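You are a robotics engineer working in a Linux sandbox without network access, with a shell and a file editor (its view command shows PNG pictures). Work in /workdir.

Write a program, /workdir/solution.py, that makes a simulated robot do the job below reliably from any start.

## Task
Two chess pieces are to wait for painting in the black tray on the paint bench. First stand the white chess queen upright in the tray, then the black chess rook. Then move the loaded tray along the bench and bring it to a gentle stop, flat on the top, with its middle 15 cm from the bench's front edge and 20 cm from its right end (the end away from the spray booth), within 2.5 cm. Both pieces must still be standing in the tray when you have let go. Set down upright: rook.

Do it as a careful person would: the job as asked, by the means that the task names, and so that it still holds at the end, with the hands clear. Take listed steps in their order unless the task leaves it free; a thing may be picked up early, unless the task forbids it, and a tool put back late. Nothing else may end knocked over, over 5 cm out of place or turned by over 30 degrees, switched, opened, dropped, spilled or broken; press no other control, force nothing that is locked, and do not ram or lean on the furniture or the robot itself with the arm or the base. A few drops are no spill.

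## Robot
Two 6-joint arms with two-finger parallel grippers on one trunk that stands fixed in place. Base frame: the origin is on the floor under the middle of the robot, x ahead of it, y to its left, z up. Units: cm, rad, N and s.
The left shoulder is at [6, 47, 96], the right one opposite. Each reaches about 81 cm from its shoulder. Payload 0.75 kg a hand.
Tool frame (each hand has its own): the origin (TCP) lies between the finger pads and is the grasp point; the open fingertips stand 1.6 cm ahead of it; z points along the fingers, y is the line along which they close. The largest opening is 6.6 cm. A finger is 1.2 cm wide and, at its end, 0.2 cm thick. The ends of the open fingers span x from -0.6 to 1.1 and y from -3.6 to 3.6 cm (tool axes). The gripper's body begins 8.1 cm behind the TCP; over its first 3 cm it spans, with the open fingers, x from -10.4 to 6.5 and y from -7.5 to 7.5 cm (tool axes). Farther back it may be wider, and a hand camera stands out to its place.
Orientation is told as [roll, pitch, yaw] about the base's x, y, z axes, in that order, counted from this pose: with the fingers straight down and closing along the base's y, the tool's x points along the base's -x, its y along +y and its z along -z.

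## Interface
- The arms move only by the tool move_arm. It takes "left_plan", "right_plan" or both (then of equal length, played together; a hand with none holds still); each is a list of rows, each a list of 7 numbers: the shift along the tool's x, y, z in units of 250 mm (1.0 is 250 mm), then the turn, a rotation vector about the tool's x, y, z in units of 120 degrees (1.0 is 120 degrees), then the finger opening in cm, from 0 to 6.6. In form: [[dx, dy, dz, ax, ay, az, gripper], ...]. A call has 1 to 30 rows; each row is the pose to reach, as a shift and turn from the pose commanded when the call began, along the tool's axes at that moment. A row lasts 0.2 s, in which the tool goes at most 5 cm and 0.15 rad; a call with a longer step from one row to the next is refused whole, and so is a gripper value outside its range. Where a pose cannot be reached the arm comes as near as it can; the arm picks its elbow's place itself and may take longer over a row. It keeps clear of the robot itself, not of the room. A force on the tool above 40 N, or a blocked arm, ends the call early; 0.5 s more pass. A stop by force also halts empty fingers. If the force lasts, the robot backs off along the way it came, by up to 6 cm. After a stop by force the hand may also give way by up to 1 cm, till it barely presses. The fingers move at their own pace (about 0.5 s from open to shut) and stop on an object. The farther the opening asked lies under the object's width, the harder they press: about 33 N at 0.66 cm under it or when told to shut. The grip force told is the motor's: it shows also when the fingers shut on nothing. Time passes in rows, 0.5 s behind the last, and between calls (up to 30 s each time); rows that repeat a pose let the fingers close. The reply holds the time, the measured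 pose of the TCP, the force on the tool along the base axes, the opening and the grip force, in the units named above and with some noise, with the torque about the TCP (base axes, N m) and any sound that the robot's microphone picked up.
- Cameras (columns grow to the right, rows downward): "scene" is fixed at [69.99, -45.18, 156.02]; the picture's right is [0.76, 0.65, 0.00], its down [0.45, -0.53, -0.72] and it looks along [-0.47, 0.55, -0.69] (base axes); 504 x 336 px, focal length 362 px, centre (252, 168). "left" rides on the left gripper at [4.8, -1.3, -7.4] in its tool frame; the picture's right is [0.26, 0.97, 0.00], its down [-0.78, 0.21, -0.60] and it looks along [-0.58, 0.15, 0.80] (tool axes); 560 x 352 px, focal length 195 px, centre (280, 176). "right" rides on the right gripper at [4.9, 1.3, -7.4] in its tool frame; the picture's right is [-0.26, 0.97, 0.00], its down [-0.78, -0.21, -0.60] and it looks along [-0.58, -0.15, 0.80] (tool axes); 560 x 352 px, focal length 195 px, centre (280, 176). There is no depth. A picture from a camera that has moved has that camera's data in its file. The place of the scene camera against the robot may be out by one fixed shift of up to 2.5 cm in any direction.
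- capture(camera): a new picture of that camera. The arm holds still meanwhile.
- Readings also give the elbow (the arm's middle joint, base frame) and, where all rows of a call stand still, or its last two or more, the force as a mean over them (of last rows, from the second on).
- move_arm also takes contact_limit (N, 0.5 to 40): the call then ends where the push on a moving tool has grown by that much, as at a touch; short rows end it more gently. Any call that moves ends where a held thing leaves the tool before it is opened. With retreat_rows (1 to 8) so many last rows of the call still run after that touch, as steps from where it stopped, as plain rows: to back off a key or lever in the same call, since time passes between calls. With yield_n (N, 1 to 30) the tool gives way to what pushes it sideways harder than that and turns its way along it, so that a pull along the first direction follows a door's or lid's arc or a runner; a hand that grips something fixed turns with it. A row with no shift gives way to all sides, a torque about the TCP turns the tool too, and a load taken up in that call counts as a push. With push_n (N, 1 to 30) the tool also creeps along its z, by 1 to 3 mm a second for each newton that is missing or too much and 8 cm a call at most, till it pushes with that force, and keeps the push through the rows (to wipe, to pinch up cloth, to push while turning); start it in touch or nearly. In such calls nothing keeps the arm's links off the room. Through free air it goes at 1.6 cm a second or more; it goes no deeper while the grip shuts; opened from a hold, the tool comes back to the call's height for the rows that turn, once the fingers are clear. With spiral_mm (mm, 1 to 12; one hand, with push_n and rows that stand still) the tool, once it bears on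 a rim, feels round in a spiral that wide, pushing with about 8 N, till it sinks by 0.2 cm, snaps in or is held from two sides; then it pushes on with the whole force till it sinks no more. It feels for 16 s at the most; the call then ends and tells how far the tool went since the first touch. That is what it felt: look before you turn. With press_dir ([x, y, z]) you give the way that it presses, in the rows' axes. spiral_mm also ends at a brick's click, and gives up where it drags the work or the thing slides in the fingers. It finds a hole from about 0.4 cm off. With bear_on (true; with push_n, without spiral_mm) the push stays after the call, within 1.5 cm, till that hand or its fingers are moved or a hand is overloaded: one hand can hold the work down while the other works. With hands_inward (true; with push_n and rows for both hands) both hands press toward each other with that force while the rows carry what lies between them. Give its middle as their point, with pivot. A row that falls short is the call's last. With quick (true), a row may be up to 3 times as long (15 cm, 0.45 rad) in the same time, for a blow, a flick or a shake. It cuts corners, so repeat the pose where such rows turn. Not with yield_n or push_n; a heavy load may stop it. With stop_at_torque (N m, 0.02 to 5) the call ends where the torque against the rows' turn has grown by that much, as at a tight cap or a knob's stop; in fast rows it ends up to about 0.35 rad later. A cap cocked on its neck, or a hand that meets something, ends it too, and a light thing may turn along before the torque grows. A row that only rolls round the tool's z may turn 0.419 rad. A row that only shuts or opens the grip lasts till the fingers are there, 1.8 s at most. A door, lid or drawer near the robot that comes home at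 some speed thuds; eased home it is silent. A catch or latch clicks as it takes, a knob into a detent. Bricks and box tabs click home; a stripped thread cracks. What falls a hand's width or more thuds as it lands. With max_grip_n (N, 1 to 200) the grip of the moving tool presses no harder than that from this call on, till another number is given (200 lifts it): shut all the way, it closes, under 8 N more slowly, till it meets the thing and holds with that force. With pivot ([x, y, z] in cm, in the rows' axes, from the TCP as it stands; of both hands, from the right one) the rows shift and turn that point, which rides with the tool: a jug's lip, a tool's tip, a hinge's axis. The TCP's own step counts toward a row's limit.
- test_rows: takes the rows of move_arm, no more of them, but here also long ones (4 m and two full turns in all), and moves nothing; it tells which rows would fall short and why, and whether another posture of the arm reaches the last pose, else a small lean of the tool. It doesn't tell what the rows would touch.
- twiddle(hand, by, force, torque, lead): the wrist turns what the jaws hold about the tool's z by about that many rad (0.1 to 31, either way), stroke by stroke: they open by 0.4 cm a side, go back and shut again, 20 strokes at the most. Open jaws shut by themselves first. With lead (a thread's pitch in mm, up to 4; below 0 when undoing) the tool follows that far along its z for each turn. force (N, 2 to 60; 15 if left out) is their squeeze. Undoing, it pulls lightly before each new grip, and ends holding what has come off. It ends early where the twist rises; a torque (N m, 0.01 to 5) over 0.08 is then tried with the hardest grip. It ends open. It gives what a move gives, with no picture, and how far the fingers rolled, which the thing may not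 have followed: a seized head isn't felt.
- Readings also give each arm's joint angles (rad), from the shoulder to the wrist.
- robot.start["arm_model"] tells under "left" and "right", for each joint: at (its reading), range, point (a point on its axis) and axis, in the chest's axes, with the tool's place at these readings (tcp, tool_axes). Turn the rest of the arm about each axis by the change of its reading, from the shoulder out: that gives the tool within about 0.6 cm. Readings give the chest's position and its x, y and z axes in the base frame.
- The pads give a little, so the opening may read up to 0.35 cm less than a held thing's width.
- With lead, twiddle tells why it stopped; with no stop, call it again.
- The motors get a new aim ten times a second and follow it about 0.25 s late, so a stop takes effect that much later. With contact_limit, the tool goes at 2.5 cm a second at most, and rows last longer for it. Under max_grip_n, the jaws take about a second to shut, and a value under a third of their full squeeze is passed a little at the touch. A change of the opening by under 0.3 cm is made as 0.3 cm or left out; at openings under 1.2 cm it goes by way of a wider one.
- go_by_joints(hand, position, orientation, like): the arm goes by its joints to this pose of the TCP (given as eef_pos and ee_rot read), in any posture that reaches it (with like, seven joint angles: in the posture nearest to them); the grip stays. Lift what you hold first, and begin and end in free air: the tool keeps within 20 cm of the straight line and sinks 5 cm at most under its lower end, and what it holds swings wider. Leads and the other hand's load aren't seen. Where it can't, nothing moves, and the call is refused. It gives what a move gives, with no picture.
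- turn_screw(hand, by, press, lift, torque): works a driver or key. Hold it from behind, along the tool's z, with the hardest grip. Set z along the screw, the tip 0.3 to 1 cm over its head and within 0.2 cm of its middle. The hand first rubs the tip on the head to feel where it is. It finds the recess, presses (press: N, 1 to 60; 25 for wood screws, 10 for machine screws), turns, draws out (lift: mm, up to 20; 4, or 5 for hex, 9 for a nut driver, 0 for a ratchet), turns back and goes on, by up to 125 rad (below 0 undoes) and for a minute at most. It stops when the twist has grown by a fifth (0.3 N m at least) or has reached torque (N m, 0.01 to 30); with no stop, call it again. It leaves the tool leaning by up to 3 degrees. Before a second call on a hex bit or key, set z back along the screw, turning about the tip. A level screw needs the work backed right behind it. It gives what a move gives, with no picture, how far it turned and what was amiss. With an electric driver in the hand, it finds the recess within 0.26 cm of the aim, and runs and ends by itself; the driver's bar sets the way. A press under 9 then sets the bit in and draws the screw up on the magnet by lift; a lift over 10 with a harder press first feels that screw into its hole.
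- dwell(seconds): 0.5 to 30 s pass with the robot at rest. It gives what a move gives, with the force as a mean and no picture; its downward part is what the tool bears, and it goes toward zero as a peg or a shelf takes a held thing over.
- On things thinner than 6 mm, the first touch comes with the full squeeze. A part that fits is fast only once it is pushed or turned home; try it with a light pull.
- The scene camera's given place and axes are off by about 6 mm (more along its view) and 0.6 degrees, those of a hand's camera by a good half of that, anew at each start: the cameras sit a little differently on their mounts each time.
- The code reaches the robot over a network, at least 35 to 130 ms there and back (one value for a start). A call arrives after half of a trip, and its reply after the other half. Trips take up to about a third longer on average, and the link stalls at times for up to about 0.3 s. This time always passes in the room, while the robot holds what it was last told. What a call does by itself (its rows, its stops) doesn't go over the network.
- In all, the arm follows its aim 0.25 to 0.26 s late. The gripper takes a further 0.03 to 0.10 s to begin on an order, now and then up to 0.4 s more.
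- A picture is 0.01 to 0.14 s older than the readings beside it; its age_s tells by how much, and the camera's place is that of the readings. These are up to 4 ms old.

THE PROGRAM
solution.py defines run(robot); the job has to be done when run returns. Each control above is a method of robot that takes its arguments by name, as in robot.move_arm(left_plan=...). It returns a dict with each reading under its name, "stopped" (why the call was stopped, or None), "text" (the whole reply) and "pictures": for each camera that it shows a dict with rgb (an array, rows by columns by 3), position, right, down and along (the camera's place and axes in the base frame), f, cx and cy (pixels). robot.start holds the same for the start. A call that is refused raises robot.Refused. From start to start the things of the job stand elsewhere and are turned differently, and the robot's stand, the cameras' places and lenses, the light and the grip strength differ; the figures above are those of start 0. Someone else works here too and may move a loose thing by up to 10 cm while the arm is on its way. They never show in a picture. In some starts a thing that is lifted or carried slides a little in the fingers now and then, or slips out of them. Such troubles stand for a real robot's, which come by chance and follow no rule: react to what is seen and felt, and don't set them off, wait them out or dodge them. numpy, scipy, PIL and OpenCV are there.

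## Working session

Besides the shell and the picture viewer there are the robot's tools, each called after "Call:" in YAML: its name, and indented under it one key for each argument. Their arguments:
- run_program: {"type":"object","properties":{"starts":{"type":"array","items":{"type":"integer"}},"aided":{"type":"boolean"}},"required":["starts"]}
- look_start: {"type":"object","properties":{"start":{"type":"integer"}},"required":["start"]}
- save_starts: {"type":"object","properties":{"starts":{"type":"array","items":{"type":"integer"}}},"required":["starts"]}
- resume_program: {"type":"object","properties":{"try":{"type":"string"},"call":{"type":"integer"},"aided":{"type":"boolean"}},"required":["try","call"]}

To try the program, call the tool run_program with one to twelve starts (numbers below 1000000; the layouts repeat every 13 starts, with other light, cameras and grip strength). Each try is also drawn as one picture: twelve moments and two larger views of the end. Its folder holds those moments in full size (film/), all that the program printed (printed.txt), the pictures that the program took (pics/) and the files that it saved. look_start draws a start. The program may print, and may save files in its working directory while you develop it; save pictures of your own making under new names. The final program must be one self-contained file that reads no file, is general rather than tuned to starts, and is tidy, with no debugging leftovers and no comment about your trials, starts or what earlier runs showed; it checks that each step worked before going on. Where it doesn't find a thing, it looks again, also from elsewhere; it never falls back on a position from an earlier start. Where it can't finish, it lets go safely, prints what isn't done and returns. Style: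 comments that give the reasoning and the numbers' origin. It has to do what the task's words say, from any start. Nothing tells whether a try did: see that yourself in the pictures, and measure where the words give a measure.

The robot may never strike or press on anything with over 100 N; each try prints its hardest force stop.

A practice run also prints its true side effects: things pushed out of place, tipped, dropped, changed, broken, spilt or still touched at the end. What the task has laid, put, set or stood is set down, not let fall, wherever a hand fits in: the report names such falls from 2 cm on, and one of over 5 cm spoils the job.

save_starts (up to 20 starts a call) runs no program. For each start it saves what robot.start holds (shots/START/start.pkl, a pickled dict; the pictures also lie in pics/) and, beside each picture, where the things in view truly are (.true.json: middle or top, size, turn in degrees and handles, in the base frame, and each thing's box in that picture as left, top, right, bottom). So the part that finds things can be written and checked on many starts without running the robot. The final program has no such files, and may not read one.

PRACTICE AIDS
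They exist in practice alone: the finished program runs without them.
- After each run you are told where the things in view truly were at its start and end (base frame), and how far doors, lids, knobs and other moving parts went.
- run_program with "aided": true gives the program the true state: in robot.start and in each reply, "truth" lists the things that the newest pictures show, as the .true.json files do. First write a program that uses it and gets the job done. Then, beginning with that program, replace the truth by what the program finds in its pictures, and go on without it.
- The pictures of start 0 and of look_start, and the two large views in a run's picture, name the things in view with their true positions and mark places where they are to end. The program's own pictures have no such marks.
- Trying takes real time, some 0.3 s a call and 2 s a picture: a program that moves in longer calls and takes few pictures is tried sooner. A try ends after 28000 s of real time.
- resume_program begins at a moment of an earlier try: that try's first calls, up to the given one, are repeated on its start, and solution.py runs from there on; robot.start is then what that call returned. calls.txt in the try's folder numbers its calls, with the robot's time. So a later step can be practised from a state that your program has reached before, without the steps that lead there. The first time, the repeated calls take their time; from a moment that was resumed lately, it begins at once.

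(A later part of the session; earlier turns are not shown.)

```bash
cd /workdir/dev; wc -l src/*.py; cat src/10_head.py src/20_geom.py src/30_view.py
```

```text
   24 src/10_head.py
   87 src/20_geom.py
  125 src/30_view.py
  274 src/35_map.py
  213 src/40_things.py
  189 src/50_arm.py
   45 src/60_room.py
  171 src/70_scene.py
  137 src/75_plan.py
  340 src/80_job.py
 1605 total
"""Stand the queen, then the rook, in the black tray; then slide the tray to its place.

The hands are some degrees off their readings, so every hand picture is first located
against a map of the bench's wood grain. That gives the true pose of the hand, and the
outlines of the pieces, the tray and the bench are then fitted in the located pictures.
Lengths are in cm and angles in rad, in the base frame unless said otherwise.
"""
import itertools
from collections import Counter
from functools import partial

import cv2
import numpy as np
from scipy.optimize import least_squares
from scipy.spatial import cKDTree
from scipy.spatial.transform import Rotation

DEG = np.pi / 180
UP = np.array([0.0, 0.0, 1.0])

# Height of the bench top in the map: the usual 90 of a workbench. The survey measures each
# hand's height over the real top, so a few cm of difference only shift the map.
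TOP = 90.0


class Trouble(Exception):
    """A step did not work; the text says what was seen or felt."""


# ---------------------------------------------------------------------------- geometry

def turn(vector):
    return Rotation.from_rotvec(vector).as_matrix()


def turn_vector(matrix):
    return Rotation.from_matrix(matrix).as_rotvec()


def orthonormal(matrix):
    u, _, vt = np.linalg.svd(matrix)
    return u @ vt


def wrap(angle, period=2 * np.pi):
    return (angle + period / 2) % period - period / 2


def bearing(vector):
    return np.arctan2(vector[1], vector[0])


def level(heading):
    return np.array([np.cos(heading), np.sin(heading), 0.0])


class Pose:
    """A place and a matrix whose columns are the axes."""

    def __init__(self, place, axes=np.eye(3)):
        self.place, self.axes = np.array(place, float), axes

    def __call__(self, points):
        return np.asarray(points, float) @ self.axes.T + self.place

    def __matmul__(self, other):
        return Pose(self(other.place), self.axes @ other.axes)

    def inverse(self):
        return Pose(-self.place @ self.axes, self.axes.T)

    def shifted(self, shift):
        return Pose(self.place + shift, self.axes)

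    def changed(self, change):
        """Turned about its own place by change[:3] and shifted by change[3:]."""
        return Pose(self.place + change[3:], turn(change[:3]) @ self.axes)

    def change_to(self, other):
        return np.r_[turn_vector(other.axes @ self.axes.T), other.place - self.place]

    def toward(self, other, share):
        return self.changed(self.change_to(other) * share)


FINGERS_DOWN = np.diag([-1.0, 1.0, -1.0])


def hand_axes(heading, lean):
    """Jaws that close level, across the heading; the fingers lean forward along it."""
    return turn(heading * UP) @ turn([0.0, -lean, 0.0]) @ FINGERS_DOWN



def climb(score, spread, first=1500, rounds=10):
    """The change that scores best, found by a cloud of trials that draws together.

    `score` marks a whole array of changes at once; `spread` is how far off each number may be.
    """
    chance = np.random.default_rng(0)
    trials = chance.normal(size=(first, len(spread))) * spread
    trials[0] = 0
    marks, keep = score(trials), max(8, first // 80)
    for step in range(rounds):
        best = np.argsort(-marks)[:keep]
        trials, marks = trials[best], marks[best]
        one, two, three = trials[chance.integers(keep, size=(3, 20 * keep))]
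        blur = chance.normal(size=one.shape) * spread * 0.1 * 0.8 ** step
        fresh = one + 0.4 * (two - three) + blur
        trials, marks = np.vstack([trials, fresh]), np.r_[marks, score(fresh)]
    return trials[np.argmax(marks)], marks.max()


# ---------------------------------------------------------------------------- pictures

# A finger as its camera sees it, in tool axes, with y counted outward from its pad: the two
# corners of the tip, and the two edges that run back from them (per cm along the finger).
TIP_FAR, TIP_NEAR = np.array([-0.32, 0.07, 1.6]), np.array([0.75, 0.12, 1.6])
EDGE_FAR, EDGE_NEAR = np.array([-0.136, 0.0, -1.0]), np.array([0.20, 0.43, -1.0])
FINGER_COVER = np.array([TIP_FAR + 10.5 * EDGE_FAR, TIP_FAR, TIP_NEAR, TIP_NEAR + 3 * EDGE_NEAR,
                         [2.3, 1.0, -3.6], [2.3, 5.0, -3.0], [-1.7, 9.0, -8.9]])


def camera_pose(picture):
    axes = np.array([picture["right"], picture["down"], picture["along"]], float).T
    return Pose(picture["position"], orthonormal(axes))


def on_finger(points, side, width):
    return (points + [0.0, width / 2, 0.0]) * [1, side, 1]


def sample(image, pixels):
    """The image between its pixels; 0 outside."""
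    flat = np.clip(pixels, -9, 9999).astype(np.float32).reshape(len(pixels), -1, 2)
    return cv2.remap(image, flat, None, cv2.INTER_LINEAR).reshape(pixels.shape[:-1])


def blurred(image, sigma):
    return cv2.GaussianBlur(image.astype(np.float32), (0, 0), sigma)


def fill_slices(canvas, pixels, value):
    rings = np.rint(pixels).clip(-9999, 9999).astype(np.int32)
    for lower, upper in zip(rings, rings[1:]):
        cv2.fillConvexPoly(canvas, cv2.convexHull(np.vstack([lower, upper])), value)


class View:
    """A hand camera's picture, told apart into wood, dark and white."""

    def __init__(self, picture, arm):
        self.arm, self.width, self.error = arm, arm.width(), arm.error.copy()
        self.read = camera_pose(picture) @ arm.told_mount.inverse()
        self.focal, self.centre = picture["f"], np.array([picture["cx"], picture["cy"]]) - 0.5
        self.rgb = blurred(picture["rgb"], 0.6) + 2

    def hand(self):
        return self.read.changed(self.error)

    def camera(self):
        return self.hand() @ self.arm.mount

    def project(self, points, camera=None):
        seen = (camera or self.camera()).inverse()(points)
        return self.centre + self.focal * seen[..., :2] / np.maximum(seen[..., 2:], 0.01)

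    def rays(self, pixels):
        """Lines of sight in the camera's own axes."""
        flat = (pixels - self.centre) / self.focal
        return np.concatenate([flat, np.ones_like(flat[..., :1])], -1)

    def uncovered(self, things, margin):
        """The pixels that show neither the fingers nor one of these things."""
        free = np.ones_like(self.free)
        for thing in things:
            if thing.pose is not None:
                fill_slices(free, self.project(thing.pose(thing.rings)), 0)
        return cv2.erode(free, np.ones((margin, margin))) * self.free

    def classify(self):
        """Colours count against this picture's wood, as light and colour cast vary."""
        free = np.ones(self.rgb.shape[:2], np.uint8)
        for side in (-1, 1):
            corners = self.project(on_finger(FINGER_COVER, side, self.width), self.arm.mount)
            cv2.fillPoly(free, [np.rint(corners).astype(np.int32)], 0)
        self.free = cv2.erode(free, np.ones((9, 9))).astype(np.float32)
        red, green, blue = np.moveaxis(self.rgb, -1, 0)
        light, warmth = self.rgb.mean(-1), np.log(red / blue)
        tint = np.log(red * blue / green ** 2)
        # Pale wood has 1.3 to 1.7 times as much red as blue. The brighter half of such
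        # pixels is the top; the floor and the bench's front are about half as bright.
        warm = (self.free > 0) & (warmth > 0.15) & (np.abs(tint + 0.15) < 0.2)
        if not warm.any():
            raise Trouble("a picture shows no bench top")
        top = warm & (light >= 0.75 * np.percentile(light[warm], 90))
        red, green, blue = np.moveaxis(self.rgb / np.median(self.rgb[top], 0), -1, 0)
        self.light = (red + green + blue) / 3
        self.wood = ((np.log(blue / red) < 0.14) & (self.light > 0.35)
                     & (np.abs(np.log(red * blue / green ** 2)) < 0.2)).astype(np.float32)
        # The cues are linear in brightness, so that blur does not move their edges. Against
        # wood, a neutral colour has red, green and blue as 1 to 1.15 to 1.5; bigger steps mark
        # a coloured thing or a paint stain. On black things, only glints are brighter than 0.4.
        coloured = 8 * np.maximum(green - 1.22 * red, blue - 1.35 * green).clip(0)
        pale = 5 * (blue - red) / np.maximum(self.light, 0.5) - 3 * coloured
        self.cues = {"dark": np.clip(1.3 - 1.6 * self.light - coloured, 0, 1),
                     "white": pale.clip(0, 1) * np.clip(3 * self.light - 0.6, 0, 1),
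                     "shade": np.log(self.light.clip(0, 0.4) + 0.02),
                     "top": np.clip(self.light, 0, 1) * self.wood}
        return self


def calibrate_mount(arm, views):
    """Find where the camera sits against the fingers: its bracket is some mm off the drawing.

    The fingers are black in all of the pictures, while what lies behind them changes.
    """
    bright = np.log(np.max([view.rgb.mean(-1) for view in views], 0) + 20)
    along = np.linspace(0.12, 0.88, 8)[:, None]
    edges = [TIP_NEAR + 2.5 * (1 - along) * EDGE_NEAR, TIP_NEAR + along * (TIP_FAR - TIP_NEAR),
             TIP_FAR + 2.5 * along * EDGE_FAR]
    view = views[0]

    def score(shifts):
        total = 0
        for side, edge in itertools.product((-1, 1), edges):
            points = on_finger(edge, side, view.width) - shifts[:, None]
            pixels = view.project(points, arm.told_mount)
            run = pixels[:, -1:] - pixels[:, :1]
            out = run[..., ::-1] * [-side, side] / np.linalg.norm(run, axis=-1, keepdims=True)
            for step in (1, 3):
                total = total + (sample(bright, pixels + step * out)
                                 - sample(bright, pixels - step * out)).mean(1)
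        return total

    arm.mount = arm.told_mount.shifted(climb(score, np.full(3, 0.4), 4000)[0])
```

```bash
cd /workdir/dev; cat src/35_map.py src/40_things.py
```

```text
# ------------------------------------------------------------------------ the bench's map

CELL = 0.25
# All of the top that the arms can reach, and a hand's width more.
GRID = np.stack(np.meshgrid(np.arange(12, 88, CELL), np.arange(-48, 60, CELL), [TOP],
                            indexing="ij"), -1)[:, :, 0]
PATCH = 12    # cells from the middle of a patch of grain to its edge


def land(places, lines):
    """Where lines of sight from these places meet the bench top."""
    return (places + lines * (TOP - places[..., 2:]) / lines[..., 2:])[..., :2]


def footprint(view):
    """How many cm of the top one pixel spans at each cell, along the line of sight."""
    camera = view.camera()
    depth = (GRID - camera.place) @ camera.axes[:, 2]
    return np.where(depth > 1, depth ** 2 / (view.focal * (camera.place[2] - TOP)), np.inf)


def grain(view, on_top):
    """The wood's fine pattern as seen from straight above, and how well each cell is seen."""
    pixels, span = view.project(GRID), footprint(view)
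    clean = cv2.morphologyEx(view.wood, cv2.MORPH_CLOSE, np.ones((3, 3))) * view.free
    clean = cv2.erode(clean, np.ones((5, 5)), borderValue=0)
    seen = ((sample(clean, pixels) > 0.9) & (span < 0.9) & on_top).astype(np.float32)
    shade = np.log(view.light + 0.03)
    shade = np.where(span < 0.15, sample(blurred(shade, 1.2), pixels), sample(shade, pixels))
    # Shadows are wider than 1.2 cm, and the seams would outweigh the grain if not clipped.
    fine, wide = (blurred(shade * seen, cm / CELL) / (blurred(seen, cm / CELL) + 1e-4)
                  for cm in (0.25, 1.2))
    return np.clip(fine - wide, -0.08, 0.08) * seen, seen


def likeness(one, other, reach):
    """Patches of one grain picture, each with its correlation at every shift in the other."""
    wide, wide_seen = (np.pad(image, reach) for image in other)
    size = 2 * PATCH + 1
    shared = cv2.blur(one[1] * other[1], (size, size))[PATCH:-PATCH:PATCH, PATCH:-PATCH:PATCH]
    noise = size ** 2 * 0.003 ** 2
    for row, column in np.argwhere(shared > 0.45) * PATCH:
        patch, seen = (image[row:row + size, column:column + size] for image in one)
        window = np.s_[row:row + size + 2 * reach, column:column + size + 2 * reach]
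        product, power, own_power = (cv2.matchTemplate(a, b, cv2.TM_CCORR) for a, b in (
            (wide[window], patch), (wide[window] ** 2, seen), (wide_seen[window], patch ** 2)))
        yield (GRID[row + PATCH, column + PATCH],
               product / np.sqrt((np.abs(power) + noise) * (np.abs(own_power) + noise)))


def matches(one, other, reach):
    """Places of the same grain in both, and weights that are weak along the fibres."""
    for place, table in likeness(one, other, reach):
        row, column = np.unravel_index(table.argmax(), table.shape)
        if table.max() < 0.6 or not (0 < row < 2 * reach and 0 < column < 2 * reach):
            continue
        near = table[row - 1:row + 2, column - 1:column + 2].astype(float)
        slope = np.array([near[2, 1] - near[0, 1], near[1, 2] - near[1, 0]]) / 2
        skew = (near[0, 2] + near[2, 0] - near[0, 0] - near[2, 2]) / 4
        bend = np.array([[2 * near[1, 1] - near[2, 1] - near[0, 1], skew],
                         [skew, 2 * near[1, 1] - near[1, 2] - near[1, 0]]])
        sharpness, ways = np.linalg.eigh(bend)
        if sharpness[0] > 1e-3:
            shift = np.array([row, column]) - reach + np.linalg.solve(bend, slope)
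            weight = (ways * np.sqrt(sharpness / (1.02 - table.max()))).T * 2.5 / CELL
            yield place, place + np.r_[shift * CELL, 0], weight


def errors_spread(degrees, cm):
    return np.repeat([degrees * DEG, cm], 3)


class GrainMap:
    """The wood grain of the bench top, against which pictures are located."""

    def __init__(self):
        self.on_top = np.ones(GRID.shape[:2], bool)
        self.clear()

    def clear(self):
        self.total, self.weight = np.zeros((2, *GRID.shape[:2]), np.float32)

    def add(self, view):
        pattern, seen = grain(view, self.on_top)
        weight = seen / (footprint(view).clip(0.2, 1) ** 2).astype(np.float32)
        self.total += pattern * weight
        self.weight += weight

    def picture(self):
        return self.total / (self.weight + 1e-6), (self.weight > 0).astype(np.float32)

    def backdrop(self, view):
        """The pixels that have the top behind them; against wall or floor no outline is sure."""
        camera = view.camera()
        pixels = np.dstack(np.indices(view.free.shape)[::-1])[::4, ::4] + 1.5
        lines = view.rays(pixels) @ camera.axes.T
        lines[..., 2] = np.minimum(lines[..., 2], -0.01)
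        top = cv2.dilate(self.on_top.astype(np.float32), np.ones((7, 7)))
        return cv2.resize(sample(top, cells_of(land(camera.place, lines))), view.free.shape[::-1])

    def search(self, views, spread):
        """Bring views of one arm near to their true poses, from as far off as `spread`."""
        reach = 32    # cells: the 8 cm that 10 degrees make at the far side of the bench
        found = [(view.camera().place, view.hand().place, place, table) for view in views
                 for place, table in likeness(grain(view, self.on_top), self.picture(), reach)]
        if len(found) < 4:
            return
        eyes, hands, places, tables = map(np.array, zip(*found))
        tables = np.pad(np.maximum(tables, 0) ** 2, ((0, 0), (1, 1), (1, 1)))

        def score(changes):
            turns = turn(changes[:, :3]).transpose(0, 2, 1)
            landed = land(hands + changes[:, None, 3:] + (eyes - hands) @ turns,
                          (places - eyes) @ turns)
            cells = np.rint((landed - places[:, :2]) / CELL).astype(int) + reach + 1
            rows, columns = np.moveaxis(cells.clip(0, 2 * reach + 2), -1, 0)
            return tables[np.arange(len(places)), rows, columns].mean(1)

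        change = climb(score, spread, 8000)[0]
        for view in views:
            view.error = view.read.change_to(view.hand().changed(change))

    def locate(self, view):
        """Set a view's true pose; returns whether enough of the grain agrees on it."""
        expected = view.error
        # The readings' error changes by up to some 2 degrees and 0.5 cm with the posture.
        spread = errors_spread(2.0, 0.5)
        self.search([view], spread)
        for reach in (6, 3):
            found = list(matches(grain(view, self.on_top), self.picture(), reach))
            if len(found) < 6:
                view.error = expected
                return False
            here, there, weights = map(np.array, zip(*found))
            rays = view.rays(view.project(here))

            def misfit(error):
                camera = view.read.changed(error) @ view.arm.mount
                miss = land(camera.place, rays @ camera.axes.T) - there[:, :2]
                return np.r_[(weights @ miss[..., None]).ravel(), (error - expected) / spread * 2]

            fit = least_squares(misfit, view.error, x_scale=spread, loss="cauchy", f_scale=1.5)
            view.error = fit.x
        view.agree = np.sum(np.linalg.norm(fit.fun[:-6].reshape(-1, 2), axis=1) < 2)
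        # A few patches may agree by chance; the more surprising the pose, the more it takes.
        located = view.agree >= min(10 + 2 * np.sum(((view.error - expected) / spread) ** 2), 30)
        if not located:
            view.error = expected
        return located

    def adjust(self, views, reach):
        """Fit all poses at once to the grain that the views share, and draw the map anew.

        The readings give the scale and the frame: an arm's error stays within about 0.7
        degrees and 0.15 cm while the hand keeps its direction, and is itself some degrees
        and some mm (in height, also whatever the top differs from TOP).
        """
        grains = [grain(view, self.on_top) for view in views]
        found = [(i, j, views[i].rays(views[i].project(here)),
                  views[j].rays(views[j].project(there)), weight)
                 for i, j in itertools.combinations(range(len(views)), 2)
                 for here, there, weight in matches(grains[i], grains[j], reach)]
        # Two views that fit share some 90 patches of grain; by chance, under 10.
        pairs = Counter(match[:2] for match in found)
        self.pairs = pairs
        if sum(count > 20 for count in pairs.values()) < len(views) * (len(views) - 1) / 4:
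            raise Trouble("the pictures of the bench top do not fit together")
        first, second, first_rays, second_rays, weights = map(np.array, zip(*found))
        sides = np.array([view.arm.side for view in views])
        heights = np.array([view.camera().place[2] - TOP for view in views])
        own_spread = np.r_[[4 * DEG] * 3, 0.5, 0.5, 2.0]

        def misfit(flat, trust):
            errors = flat.reshape(-1, 6)
            cameras = [v.read.changed(e) @ v.arm.mount for v, e in zip(views, errors)]
            places, axes = np.array([c.place for c in cameras]), np.array([c.axes for c in cameras])
            miss = np.subtract(*(land(places[k], (axes[k] @ rays[..., None])[..., 0])
                                 for k, rays in ((first, first_rays), (second, second_rays))))
            # Counted at the first scale, or a smaller map would seem to fit better.
            miss *= heights.mean() / (places[:, 2] - TOP).mean()
            parts = [(trust * (weights @ miss[..., None])[..., 0]).ravel()]
            for side in set(sides):
                mean = errors[sides == side].mean(0)
                parts += [((errors[sides == side] - mean) / errors_spread(0.7, 0.15)).ravel(),
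                          mean / own_spread]
            return np.concatenate(parts)

        flat = np.concatenate([view.error for view in views])
        for _ in range(4):
            miss = misfit(flat, 1.0)[:2 * len(found)].reshape(-1, 2)
            trust = (1 + (miss ** 2).sum(1, keepdims=True) / 2) ** -0.5
            flat = least_squares(misfit, flat, args=(trust,), max_nfev=3,
                                 x_scale=np.tile(own_spread, len(views))).x
        self.clear()
        for view, error in zip(views, flat.reshape(-1, 6)):
            view.error = error
            self.add(view)

    def build(self, first, second):
        """Make the map from the views of two arms.

        The arms may be 10 degrees off each other, too much for patches of grain to look alike.
        So each arm's views are joined on their own, which levels them, and only then the two.
        """
        for views in (first, second):
            self.clear()
            for last, view in zip(views[:1] + views, views):
                view.error = last.error
                self.search([view], errors_spread(2.0, 0.7))
                self.add(view)
            for reach in (8, 4):
                self.adjust(views, reach)
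        self.search(first, np.r_[0.7 * DEG, 0.7 * DEG, 4 * DEG, 1.2, 1.2, 0.7])
        for reach in (8, 4):
            self.adjust(first + second, reach)


def overhead(frees, image_of, height=0.0):
    """What each view shows at this height over each cell, and how much each one counts.

    `frees` holds each view's usable pixels.
    """
    values, weights = [], []
    for view, free in frees.items():
        pixels = view.project(GRID + height * UP)
        values.append(sample(image_of(view), pixels))
        weights.append((sample(free, pixels) > 0.9) / footprint(view).clip(0.15))
    return np.array(values), np.array(weights)


def cells_of(points):
    """Column and row in the map's pictures."""
    return (points[..., 1::-1] - GRID[0, 0, 1::-1]) / CELL


def find_edge(views, middle, heading, play):
    """An edge of the top near this point, as a point on it and the heading inward from it.

    `play` is how far the heading may be off. A view counts only where it looks out over the
    edge, for the bench's faces are wood too.
    """
    values, weights = overhead({view: view.free for view in views}, lambda view: view.cues["top"])
    outward = np.array([(view.camera().place - GRID) @ level(heading) > 1 for view in views])
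    weights = weights ** 2 * outward
    top = ((values * weights).sum(0) / (weights.sum(0) + 1e-6)).astype(np.float32)
    seen = cv2.erode(weights.any(0).astype(np.float32), np.ones((3, 3)), borderValue=0)
    along = np.arange(-35, 35, 0.5)[:, None]
    for spread, depths in (([play, 10.0], (0.5, 1.5, 3.0)), ([play / 4, 0.5], (0.25, 0.6))):
        def score(changes):
            inward = (turn(changes[:, :1] * UP) @ level(heading))[:, None]
            line = middle + changes[:, 1, None, None] * inward + along * np.cross(UP, inward)
            sides = [cells_of(line + np.multiply.outer([cm, -cm], inward)) for cm in depths]
            return np.mean([(sample(top, inner) - sample(top, outer)) * sample(seen, inner)
                            * sample(seen, outer) for inner, outer in sides], 0).sum(1) * 0.5

        (angle, shift), length = climb(score, np.array(spread), 3000)
        heading += angle
        middle = middle + shift * level(heading)
    if length < 5:    # cm of edge, if it had full contrast
        raise Trouble("an edge of the bench is not to be seen")
    return middle, heading


def find_corner(views):
    """The top's front right corner, with x across the bench and y along it.

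    The search begins where the edges of a bench that suits the arms' reach would be. Far more
    of the end is seen than of the front, so the end gives the direction of both.
    """
    end, along = find_edge(views, np.array([55.0, -25.0, TOP]), np.pi / 2, 4 * DEG)
    front, across = find_edge(views, np.array([30.0, 5.0, TOP]), along - np.pi / 2, 0.0)
    return Pose(front + level(along) * ((end - front) @ level(along)), turn(across * UP))


# ------------------------------------------------------------------------------ things

TRAY_LENGTH, TRAY_WIDTH, TRAY_HEIGHT = 16.0, 11.0, 3.0
TRAY_CORNER, TRAY_WALL, TRAY_FLOOR = 2.75, 0.5, 0.4
# Height and radius along each piece, measured from its outline.
QUEEN_PROFILE = [(0, 1.3), (0.33, 1.3), (0.8, 0.86), (2.5, 0.5), (2.6, 0.87), (2.9, 0.52),
                 (5.0, 1.0), (5.2, 0.42), (5.8, 0.18)]
ROOK_PROFILE = [(0, 1.3), (0.3, 1.3), (0.75, 0.88), (2.42, 0.5), (2.52, 0.85), (2.8, 0.52),
                (3.45, 0.92), (4.6, 0.92)]
ROUND = np.array([level(angle) for angle in np.arange(60) * 6 * DEG])


def turned_rings(profile):
    heights, radii = np.array(profile).T
    steps = np.union1d(heights, np.arange(0, heights[-1], 0.2))
    return np.interp(steps, heights, radii)[:, None, None] * ROUND + steps[:, None, None] * UP


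def tray_rings():
    """A box with round corners; its x is across the tray and its y along it."""
    half = np.array([TRAY_WIDTH / 2 - TRAY_CORNER, TRAY_LENGTH / 2 - TRAY_CORNER, 0])
    around = np.array([level(angle) for angle in np.arange(120) * 3 * DEG]) * [6, 8, 0]
    core = np.clip(around, -half, half)
    rim = core + TRAY_CORNER * (around - core) / np.linalg.norm(around - core, axis=1)[:, None]
    return rim + np.linspace(0, TRAY_HEIGHT, 9)[:, None, None] * UP


def facing(eye, points):
    """Two axes across the line of sight to these points, and where they appear on them, in cm."""
    ahead = points.reshape(-1, 3).mean(0) - eye
    distance = np.linalg.norm(ahead)
    across = np.linalg.svd(ahead[None])[2][1:]
    depths = ((points - eye) @ ahead / distance).clip(0.5)
    return across, (points - eye) @ across.T * distance / depths[..., None]


def outline(eye, rings):
    """Points of a solid that make its outline from this eye, and their directions outward."""
    across, flat = facing(eye, rings)
    flat = (flat - flat.min((0, 1))) * 190 / np.ptp(flat, axis=(0, 1)).max() + 5
    canvas = np.zeros((200, 200), np.uint8)
    fill_slices(canvas, flat, 1)
    border = cv2.findContours(canvas, cv2.RETR_EXTERNAL, cv2.CHAIN_APPROX_NONE)[0][0][:, 0]
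    run = (np.roll(border, -4, 0) - np.roll(border, 4, 0))[::8]
    outward = run[:, ::-1] * [-1, 1] / np.linalg.norm(run, axis=1, keepdims=True).clip(1)
    nearest = cKDTree(flat.reshape(-1, 2)).query(border[::8])[1]
    return rings.reshape(-1, 3)[nearest], outward @ across


class Thing:
    """A solid made of rings, with its origin in the middle of its underside."""

    def __init__(self, name, cue, rings):
        self.name, self.cue, self.rings = name, cue, rings
        self.height = rings[-1, 0, 2]
        self.pose = None

    def middle(self, pose=None):
        return (pose or self.pose)(self.height / 2 * UP)

    def edges(self, eye, pose):
        """Points on its edges, their directions outward, and how many make the outline."""
        points, outward = outline(eye, pose(self.rings))
        return points, outward, len(points)

    def by_outline(self, view, pose, blur):
        """Probes on both sides of its edges, and a judge of how far the cue falls between."""
        eye = view.camera().place
        points, outward, length = self.edges(eye, pose)
        # A step of under a pixel and a half would be lost in the picture's own blur.
        step = max(blur, 1.5 * np.linalg.norm(self.middle(pose) - eye) / view.focal)
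        probes = points + np.multiply.outer(np.array([-1, -2.6, 1, 2.6]) * step, outward)

        def judge(pixels, free):
            pixels = pixels.reshape(len(pixels), 4, -1, 2)
            values, seen = sample(view.cues[self.cue], pixels), sample(free, pixels).min(1)
            fall = (values[:, :2] - values[:, 2:]).mean(1)
            return (fall * seen).sum(1) / length, seen[:, :length].mean(1)

        return probes.reshape(-1, 3), judge

    def fit(self, frees, method, pose, spread, shares=(1.0, 0.25, 0.08)):
        """Move the solid until it suits the views best, as judged by `method`.

        `frees` holds each view's usable pixels. `spread` tells how far the solid may be turned
        about, and shifted along, its own heading, the level line across that, and the upright.
        Returns the pose, its mark from 0 to 1, and how many whole sights of it were had.
        """
        axes = turn((bearing(pose.axes[:, 1]) - np.pi / 2) * UP)
        for share in shares:
            middle, sights = self.middle(pose), []
            for view, free in frees.items():
                probes, judge = method(view, pose, 0.2 if share == 1 else 0.1)
                if sample(free, view.project(probes)[None]).any():
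                    sights.append((view, view.camera(), probes - middle, judge))
            if not sights:
                return pose, 0.0, 0.0

            def measure(changes):
                turns, shifts = turn(changes[:, :3] @ axes.T), middle + changes[:, 3:] @ axes.T
                return np.sum([judge(view.project(probes @ turns.transpose(0, 2, 1)
                                                  + shifts[:, None], camera), frees[view])
                               for view, camera, probes, judge in sights], 0)

            change = climb(lambda changes: measure(changes)[0], spread * share, 400, 6)[0]
            turning = turn(axes @ change[:3])
            pose = Pose(middle + axes @ change[3:] + turning @ (pose.place - middle),
                        turning @ pose.axes)
        (total,), (shown,) = measure(change[None])
        return pose, total / max(shown, 0.25), shown


class Tray(Thing):
    def __init__(self):
        super().__init__("tray", "dark", tray_rings())

    def edges(self, eye, pose):
        """A wall seen at a slant mirrors the wood; the black then begins at its rim instead."""
        points, outward, length = super().edges(eye, pose)
        rim, rim_outward = outline(eye, pose(self.rings[[-1, -1]]))
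        near = cKDTree(points).query(rim)[0] > 1.0
        return np.vstack([points, rim[near]]), np.vstack([outward, rim_outward[near]]), length

    def floor_pixels(self, view):
        """Where a view looks through the opening on to the floor, 0.4 cm clear of the walls."""
        inset = 1 - 2 * (TRAY_WALL + 0.4) / np.array([TRAY_WIDTH, TRAY_LENGTH, np.inf])
        masks = np.zeros((2, *view.free.shape), np.uint8)
        for mask, ring in zip(masks, self.rings[[1, -1]] * inset):
            fill_slices(mask, view.project(self.pose([ring, ring])), 1)
        return masks.min(0)


class Piece(Thing):
    """A chess piece; `head` is the height of the middle of its head, where it is gripped."""

    def __init__(self, name, cue, profile, head):
        super().__init__(name, cue, turned_rings(profile))
        self.head = head
        corners = np.array([(0, 0), *profile, (self.height, 0)])
        line = np.vstack([np.linspace(a, b, int(np.linalg.norm(b - a) / 0.08) + 2)[1:]
                          for a, b in zip(corners, corners[1:])])
        run = np.gradient(line, axis=0)
        run /= np.linalg.norm(run, axis=1, keepdims=True)
        self.skin = (line[:, 1, None, None] * ROUND + line[:, 0, None, None] * UP).reshape(-1, 3)
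        self.normals = (run[:, 0, None, None] * ROUND - run[:, 1, None, None] * UP).reshape(-1, 3)

    def upright(self, pose=None):
        return (pose or self.pose).axes[2, 2] > np.cos(15 * DEG)

    def resting(self, floor, heading=0.0, tilt=0.0):
        """The pose in which it touches the floor, with its middle over that point of it."""
        axes = turn(heading * UP) @ turn([0.0, tilt, 0.0])
        place = floor - self.height / 2 * axes[:, 2] * [1, 1, 0]
        return Pose(place - (self.rings @ axes[2]).min() * UP, axes)

    def by_shading(self, view, pose, blur):
        """Probes on and round it, and a judge of how well their brightness suits its shape.

        Black on the black tray has no outline. But the light comes from above and the piece is
        glossy: a face is the brighter the more it looks up, mirrors what is above, and is seen
        at a slant. The weights were fitted to pictures, as log brightness over the tray's floor.
        """
        eye, skin, cell = view.camera().place, pose(self.skin), 0.12 + blur / 2
        across, flat = facing(eye, skin)
        cells = np.rint(flat / cell).astype(int).clip(-30, 30) + 35
        nearest = np.full((71, 71), -1)
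        order = np.argsort(-np.linalg.norm(skin - eye, axis=1))
        nearest[tuple(cells[order].T)] = order
        on = nearest[nearest >= 0]
        around = cv2.dilate(np.uint8(nearest >= 0), np.ones((5, 5))) > (nearest >= 0)
        probes = np.vstack([skin[on], skin.mean(0) + (np.argwhere(around) - 35) * cell @ across])
        normals, back = self.normals[on] @ pose.axes.T, np.cross(*across)
        back *= np.sign(back[2])
        squarely = (normals @ back).clip(0)
        mirrored = 2 * squarely * normals[:, 2] - back[2]
        due = 0.36 * normals[:, 2].clip(0) + 0.44 * mirrored + 0.78 * (1 - squarely) ** 2 - 0.43
        due = np.r_[due, np.zeros(around.sum())]

        def judge(pixels, free):
            seen = sample(free, pixels)
            one, other = (values - (values * seen).sum(1, keepdims=True)
                          / (seen.sum(1, keepdims=True) + 1e-6)
                          for values in (sample(view.cues["shade"], pixels), due))
            # The 0.1 keeps faint patterns, such as noise and soft shadows, from counting. A true
            # match then correlates by 0.4 to 0.6; the 1.35 puts that on the outlines' scale.
            powers = ((one ** 2 + 0.1 ** 2) * seen).sum(1) * (other ** 2 * seen).sum(1)
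            shown = seen.mean(1)
            return 1.35 * (one * other * seen).sum(1) / np.sqrt(powers + 1e-6) * shown, shown

        return probes, judge


def on_bench_spread(degrees, cm):
    return np.array([0, 0, degrees * DEG, cm, cm, 0])


def blobs(frees, cue, height, size, on_top, count):
    """The likeliest places of a thing this many cm across, seen alike by all views."""
    values, weights = overhead(frees, lambda view: view.cues[cue], height)
    weights = np.minimum(weights, 3)
    agreed = np.exp((np.log(values + 0.1) * weights).sum(0) / (weights.sum(0) + 1e-6)) - 0.1
    seen = weights.any(0) & on_top
    inner, outer = (blurred(agreed * seen, cm / CELL) / (blurred(seen, cm / CELL) + 0.05)
                    for cm in (size / 4, size))
    # Counting the surroundings double keeps the corners of larger things out.
    peaks = np.where(seen, inner - 2 * outer, -9)
    places = []
    for _ in range(count):
        places.append(GRID[np.unravel_index(peaks.argmax(), peaks.shape)])
        peaks[np.linalg.norm(GRID - places[-1], axis=-1) < size] = -9
    return places
```

```bash
cd /workdir/dev; cat src/50_arm.py src/60_room.py
```

```text
# -------------------------------------------------------------------------------- arms

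ROW_TIME, MOST_ROWS, WIDE_OPEN = 0.2, 30, 6.6    # from the robot's description
MOST_STRAIN = 1.2    # on the scale of Arm.strain: 1.5 cm short of full stretch


class Link:
    """The robot and its newest readings."""

    def __init__(self, robot):
        self.robot, self.readings = robot, robot.start

    def call(self, control, **arguments):
        try:
            self.readings = getattr(self.robot, control)(**arguments)
        except self.robot.Refused as refusal:
            raise Trouble(f"the robot refused a move ({refusal})") from refusal
        return self.readings


class Arm:
    """One arm, moved in terms of where its hand truly is."""

    def __init__(self, link, name):
        self.link, self.name = link, name
        self.side = 1 if name == "left" else -1
        start = link.robot.start
        model = start["arm_model"][name]
        chest = Pose(start["chest position"], orthonormal(np.array(start["chest axes"]).T))
        self.used = [i for i, (low, high) in enumerate(model["range"]) if high > low]
        self.at, self.limits, points, axes = (
            np.array(model[key])[self.used] for key in ("at", "range", "point", "axis"))
        self.pivots = chest(points)
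        self.spins = axes @ chest.axes.T / np.linalg.norm(axes, axis=1, keepdims=True)
        self.tool = chest @ Pose(model["tcp"], orthonormal(np.array(model["tool_axes"]).T))
        self.shoulder = self.pivots[1]
        self.hand_length = np.linalg.norm(self.tool.place - self.pivots[4])
        self.upper_arm, self.forearm = np.linalg.norm(
            self.pivots[[2, 4]] - self.pivots[[1, 2]], axis=1)
        picture = start["pictures"][name]
        self.mount = self.told_mount = self.read().inverse() @ camera_pose(picture)
        self.error = np.zeros(6)    # from the pose as read to the true one
        self.lag = np.zeros(6)      # by how much each joint's command leads it now
        self.opening = WIDE_OPEN

    def read(self):
        readings = self.link.readings
        axes = Rotation.from_euler("xyz", readings[self.name + "_ee_rot"]).as_matrix()
        return Pose(readings[self.name + "_eef_pos"], axes @ FINGERS_DOWN)

    def pose(self):
        return self.read().changed(self.error)

    def width(self):
        return self.link.readings[self.name + "_width"]

    def joints(self):
        return np.array(self.link.readings[self.name + "_joint angles"])[self.used]

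    def forward(self, joints):
        """The tool's pose, and each joint's pivot and axis."""
        frame, pivots, spins = Pose(np.zeros(3)), [], []
        for pivot, spin, axes in zip(self.pivots, self.spins,
                                     turn(self.spins * (joints - self.at)[:, None])):
            pivots.append(frame(pivot))
            spins.append(frame.axes @ spin)
            frame = frame @ Pose(pivot - axes @ pivot, axes)
        return frame @ self.tool, np.array(pivots), np.array(spins)

    def solve(self, target, joints):
        """Joint angles for a pose as read, by damped least squares from the given ones."""
        weights = np.repeat([self.hand_length, 1.0], 3)
        for _ in range(40):
            tool, pivots, spins = self.forward(joints)
            miss = tool.change_to(target) * weights
            if np.linalg.norm(miss) < 0.002:
                break
            rate = np.hstack([spins, np.cross(spins, tool.place - pivots)]) * weights
            joints = joints + np.clip(
                np.linalg.solve(rate @ rate.T + 0.1 * np.eye(6), rate @ miss), -0.3, 0.3)
        return joints

    def span(self, pose):
        """From the shoulder to the wrist."""
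        return pose(-self.hand_length * UP) - self.shoulder

    def friction(self, pose):
        """How far friction holds each joint behind its command, from the shoulder out.

        It is half of the dead band between commands and readings. That of the joint that lifts
        the whole arm grows with its load, and so with the reach.
        """
        lifting = np.interp(np.linalg.norm(self.span(pose)[:2]), [15, 38], [0.66, 1.1])
        return np.array([0.12, lifting, 0.45, 0.15, 0.25, 0.15]) * DEG

    def twist(self, pose):
        """How far the hand's heading is turned from the direction in which the arm reaches."""
        return wrap(bearing(pose.axes[:, 1]) - np.pi / 2 - bearing(self.span(pose)))

    def strain(self, pose):
        """How near a pose is to the arm's limits: 0 at ease, and about 1 close to them."""
        span = self.span(pose)
        length, facing = np.linalg.norm(span), bearing(span)
        # The last 2.5 cm of stretch take so much torque that the force reading nears its stop.
        stretch = 1 - (self.upper_arm + self.forearm - 2.5 - length) / 5
        if stretch > MOST_STRAIN or length < 25:
            return np.inf
        slope = np.arcsin(span[2] / length) - np.arccos(
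            (length ** 2 + self.forearm ** 2 - self.upper_arm ** 2) / (2 * length * self.forearm))
        bend = np.arccos((level(facing) * np.cos(slope) + UP * np.sin(slope)) @ pose.axes[:, 2])
        return max(0, stretch, 1 - (self.limits[4, 1] - 0.15 - bend) / 0.3,
                   abs(self.twist(pose)) / (95 * DEG))

    def play(self, poses, **options):
        """One call through these true poses; returns why it stopped, or None.

        A joint that turns round has to cross its dead band first, which would drop or raise
        the hand by up to 2 cm. So each row's command leads each joint by its friction lag.
        """
        def command(aim):
            return aim.changed(self.forward(joints)[0].change_to(self.forward(joints + lag)[0]))

        behind = turned_at = joints = self.solve(self.read(), self.joints())
        lag, rows = self.lag, []
        origin = command(self.read()).inverse()
        for aim in (pose.changed(-self.error) for pose in poses):
            joints, friction = self.solve(aim, joints), self.friction(aim)
            moving = np.abs(joints - behind) > 0.04 * DEG    # less is lost in the readings
            turned_at = np.where(moving & ((joints - behind) * lag < 0), behind, turned_at)
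            lag = np.where(moving, np.sign(joints - behind) * friction, lag)
            behind = np.where(moving, joints, behind)
            step = origin @ command(aim)
            row = [*step.place / 25, *turn_vector(step.axes) / (120 * DEG), self.opening]
            rows.append([float(value) for value in row])
        stopped = self.link.call("move_arm", **{self.name + "_plan": rows}, **options)["stopped"]
        reached = self.solve(self.read(), self.joints())
        followed = (reached - turned_at) * np.sign(lag) > 0.1 * DEG
        stuck_lag = np.clip(joints + lag - reached, -friction, friction)
        # A stop takes the command back to about where the hand is.
        self.lag = np.zeros(6) if stopped else np.where(followed, lag, stuck_lag)
        return stopped

    def glide(self, target, speed=8.0, **options):
        """A straight move that starts and ends softly; returns why it stopped, or None."""
        start = self.pose()
        change = start.change_to(target)
        # A mean of 0.27 rad/s peaks at 0.08 rad a row, and the lags may add 0.065 to that.
        seconds = max(np.linalg.norm(change[3:]) / speed, np.linalg.norm(change[:3]) / 0.27)
        count = max(2, int(np.ceil(seconds / ROW_TIME)) + 1)
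        if count > MOST_ROWS:
            return (self.glide(start.toward(target, 0.5), speed, **options)
                    or self.glide(target, speed, **options))
        shares = np.arange(1, count + 1) / count
        return self.play([start.toward(target, s * s * (3 - 2 * s)) for s in shares], **options)

    def go(self, target, speed=8.0, within=np.inf):
        """Move through free air, and mend what friction leaves, down to `within`."""
        for tries_left in range(3, -1, -1):
            stopped = self.glide(target, speed)
            # Near full stretch, the joints' friction alone can read as 40 N and stop the arm.
            if stopped and not (tries_left and "force" in stopped and self.strain(self.pose()) > 0.7):
                raise Trouble(f"the {self.name} arm was stopped: {stopped}")
            if not stopped and np.linalg.norm(self.pose().place - target.place) < within:
                break

    def hold_still(self, count, **options):
        rows = [[0.0] * 6 + [self.opening]] * count
        self.link.call("move_arm", **{self.name + "_plan": rows}, **options)

    def set_jaws(self, opening, **options):
        self.opening = float(opening)
        self.hold_still(3, **options)

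    def touch_down(self):
        """Let the hand sink with a light push, until what it holds is borne from below.

        Joint friction hides so light a touch in the force reading; it shows in that the hand
        sinks no more. Under 3 N, the push is too weak to get past that friction surely.
        """
        for _ in range(8):
            before = self.pose()
            self.hold_still(9, push_n=3.0, press_dir=(-UP @ before.axes).tolist())
            self.lag = self.friction(before) * [0, 1, 1, 0, 0, 0]    # these two joints bear down
            note(f"touch {self.pose().place - before.place} F {self.link.readings[self.name + '_mean force']} w {self.width()}")
            if self.pose().place[2] > before.place[2] - 0.1:
                return
        raise Trouble(f"the {self.name} hand meets nothing below it")



# ------------------------------------------------------------------------ room to move in

def hand_points(width):
    """Points on the fingers and on the front of the gripper's body, in tool axes."""
    back = np.arange(0, 8, 0.6)[:, None]
    near, far = TIP_NEAR + back * EDGE_NEAR, TIP_FAR + back * EDGE_FAR
    edges = np.vstack([near, far, near * [1, 0, 1], far * [1, 0, 1] + near * [0, 1, 0]])
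    body = np.array(list(itertools.product(
        np.linspace(-10.4, 6.5, 12), np.linspace(-7.5, 7.5, 11), (-8.1, -11.0))))
    return np.vstack([on_finger(edges, -1, width), on_finger(edges, 1, width), body])


def solid_points(thing):
    """Points on a thing's surface; for the tray, on its walls alone."""
    return thing.rings[::2, ::3].reshape(-1, 3)


def clutter(views, on_top, things):
    """Points in whatever else stands on the bench: where no view sees wood through it."""
    solid, points = on_top.copy(), []
    wholes = {view: view.free for view in views}
    frees = {view: view.uncovered(things, 9) for view in views}
    for height in np.arange(0.5, 12, 0.75):
        wood, weights = overhead(wholes, lambda view: view.wood, height)
        shown = overhead(wholes, frees.get, height)[0] > 0.5
        solid &= (shown & (weights > 0)).any(0) & ~((wood > 0.5) & (weights > 0)).any(0)
        # Specks under a cm across are stains and seams.
        solid = cv2.morphologyEx(solid.astype(np.uint8), cv2.MORPH_OPEN, np.ones((4, 4))) > 0
        points.append(GRID[::2, ::2][solid[::2, ::2]] + height * UP)
    return np.vstack(points)


class Room:
    """What a hand, and what it holds, has to keep away from."""

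    def __init__(self, clouds, things):
        points = [np.zeros((1, 3)), *clouds] + [t.pose(solid_points(t)) for t in things]
        self.tree = cKDTree(np.vstack(points))

    def gaps(self, poses, points):
        """The least distance that these points of the hand keep in each pose, up to 3 cm."""
        placed = np.array([pose(points) for pose in poses])
        return self.tree.query(placed, distance_upper_bound=3.0)[0].min(1).clip(0, 3)
```

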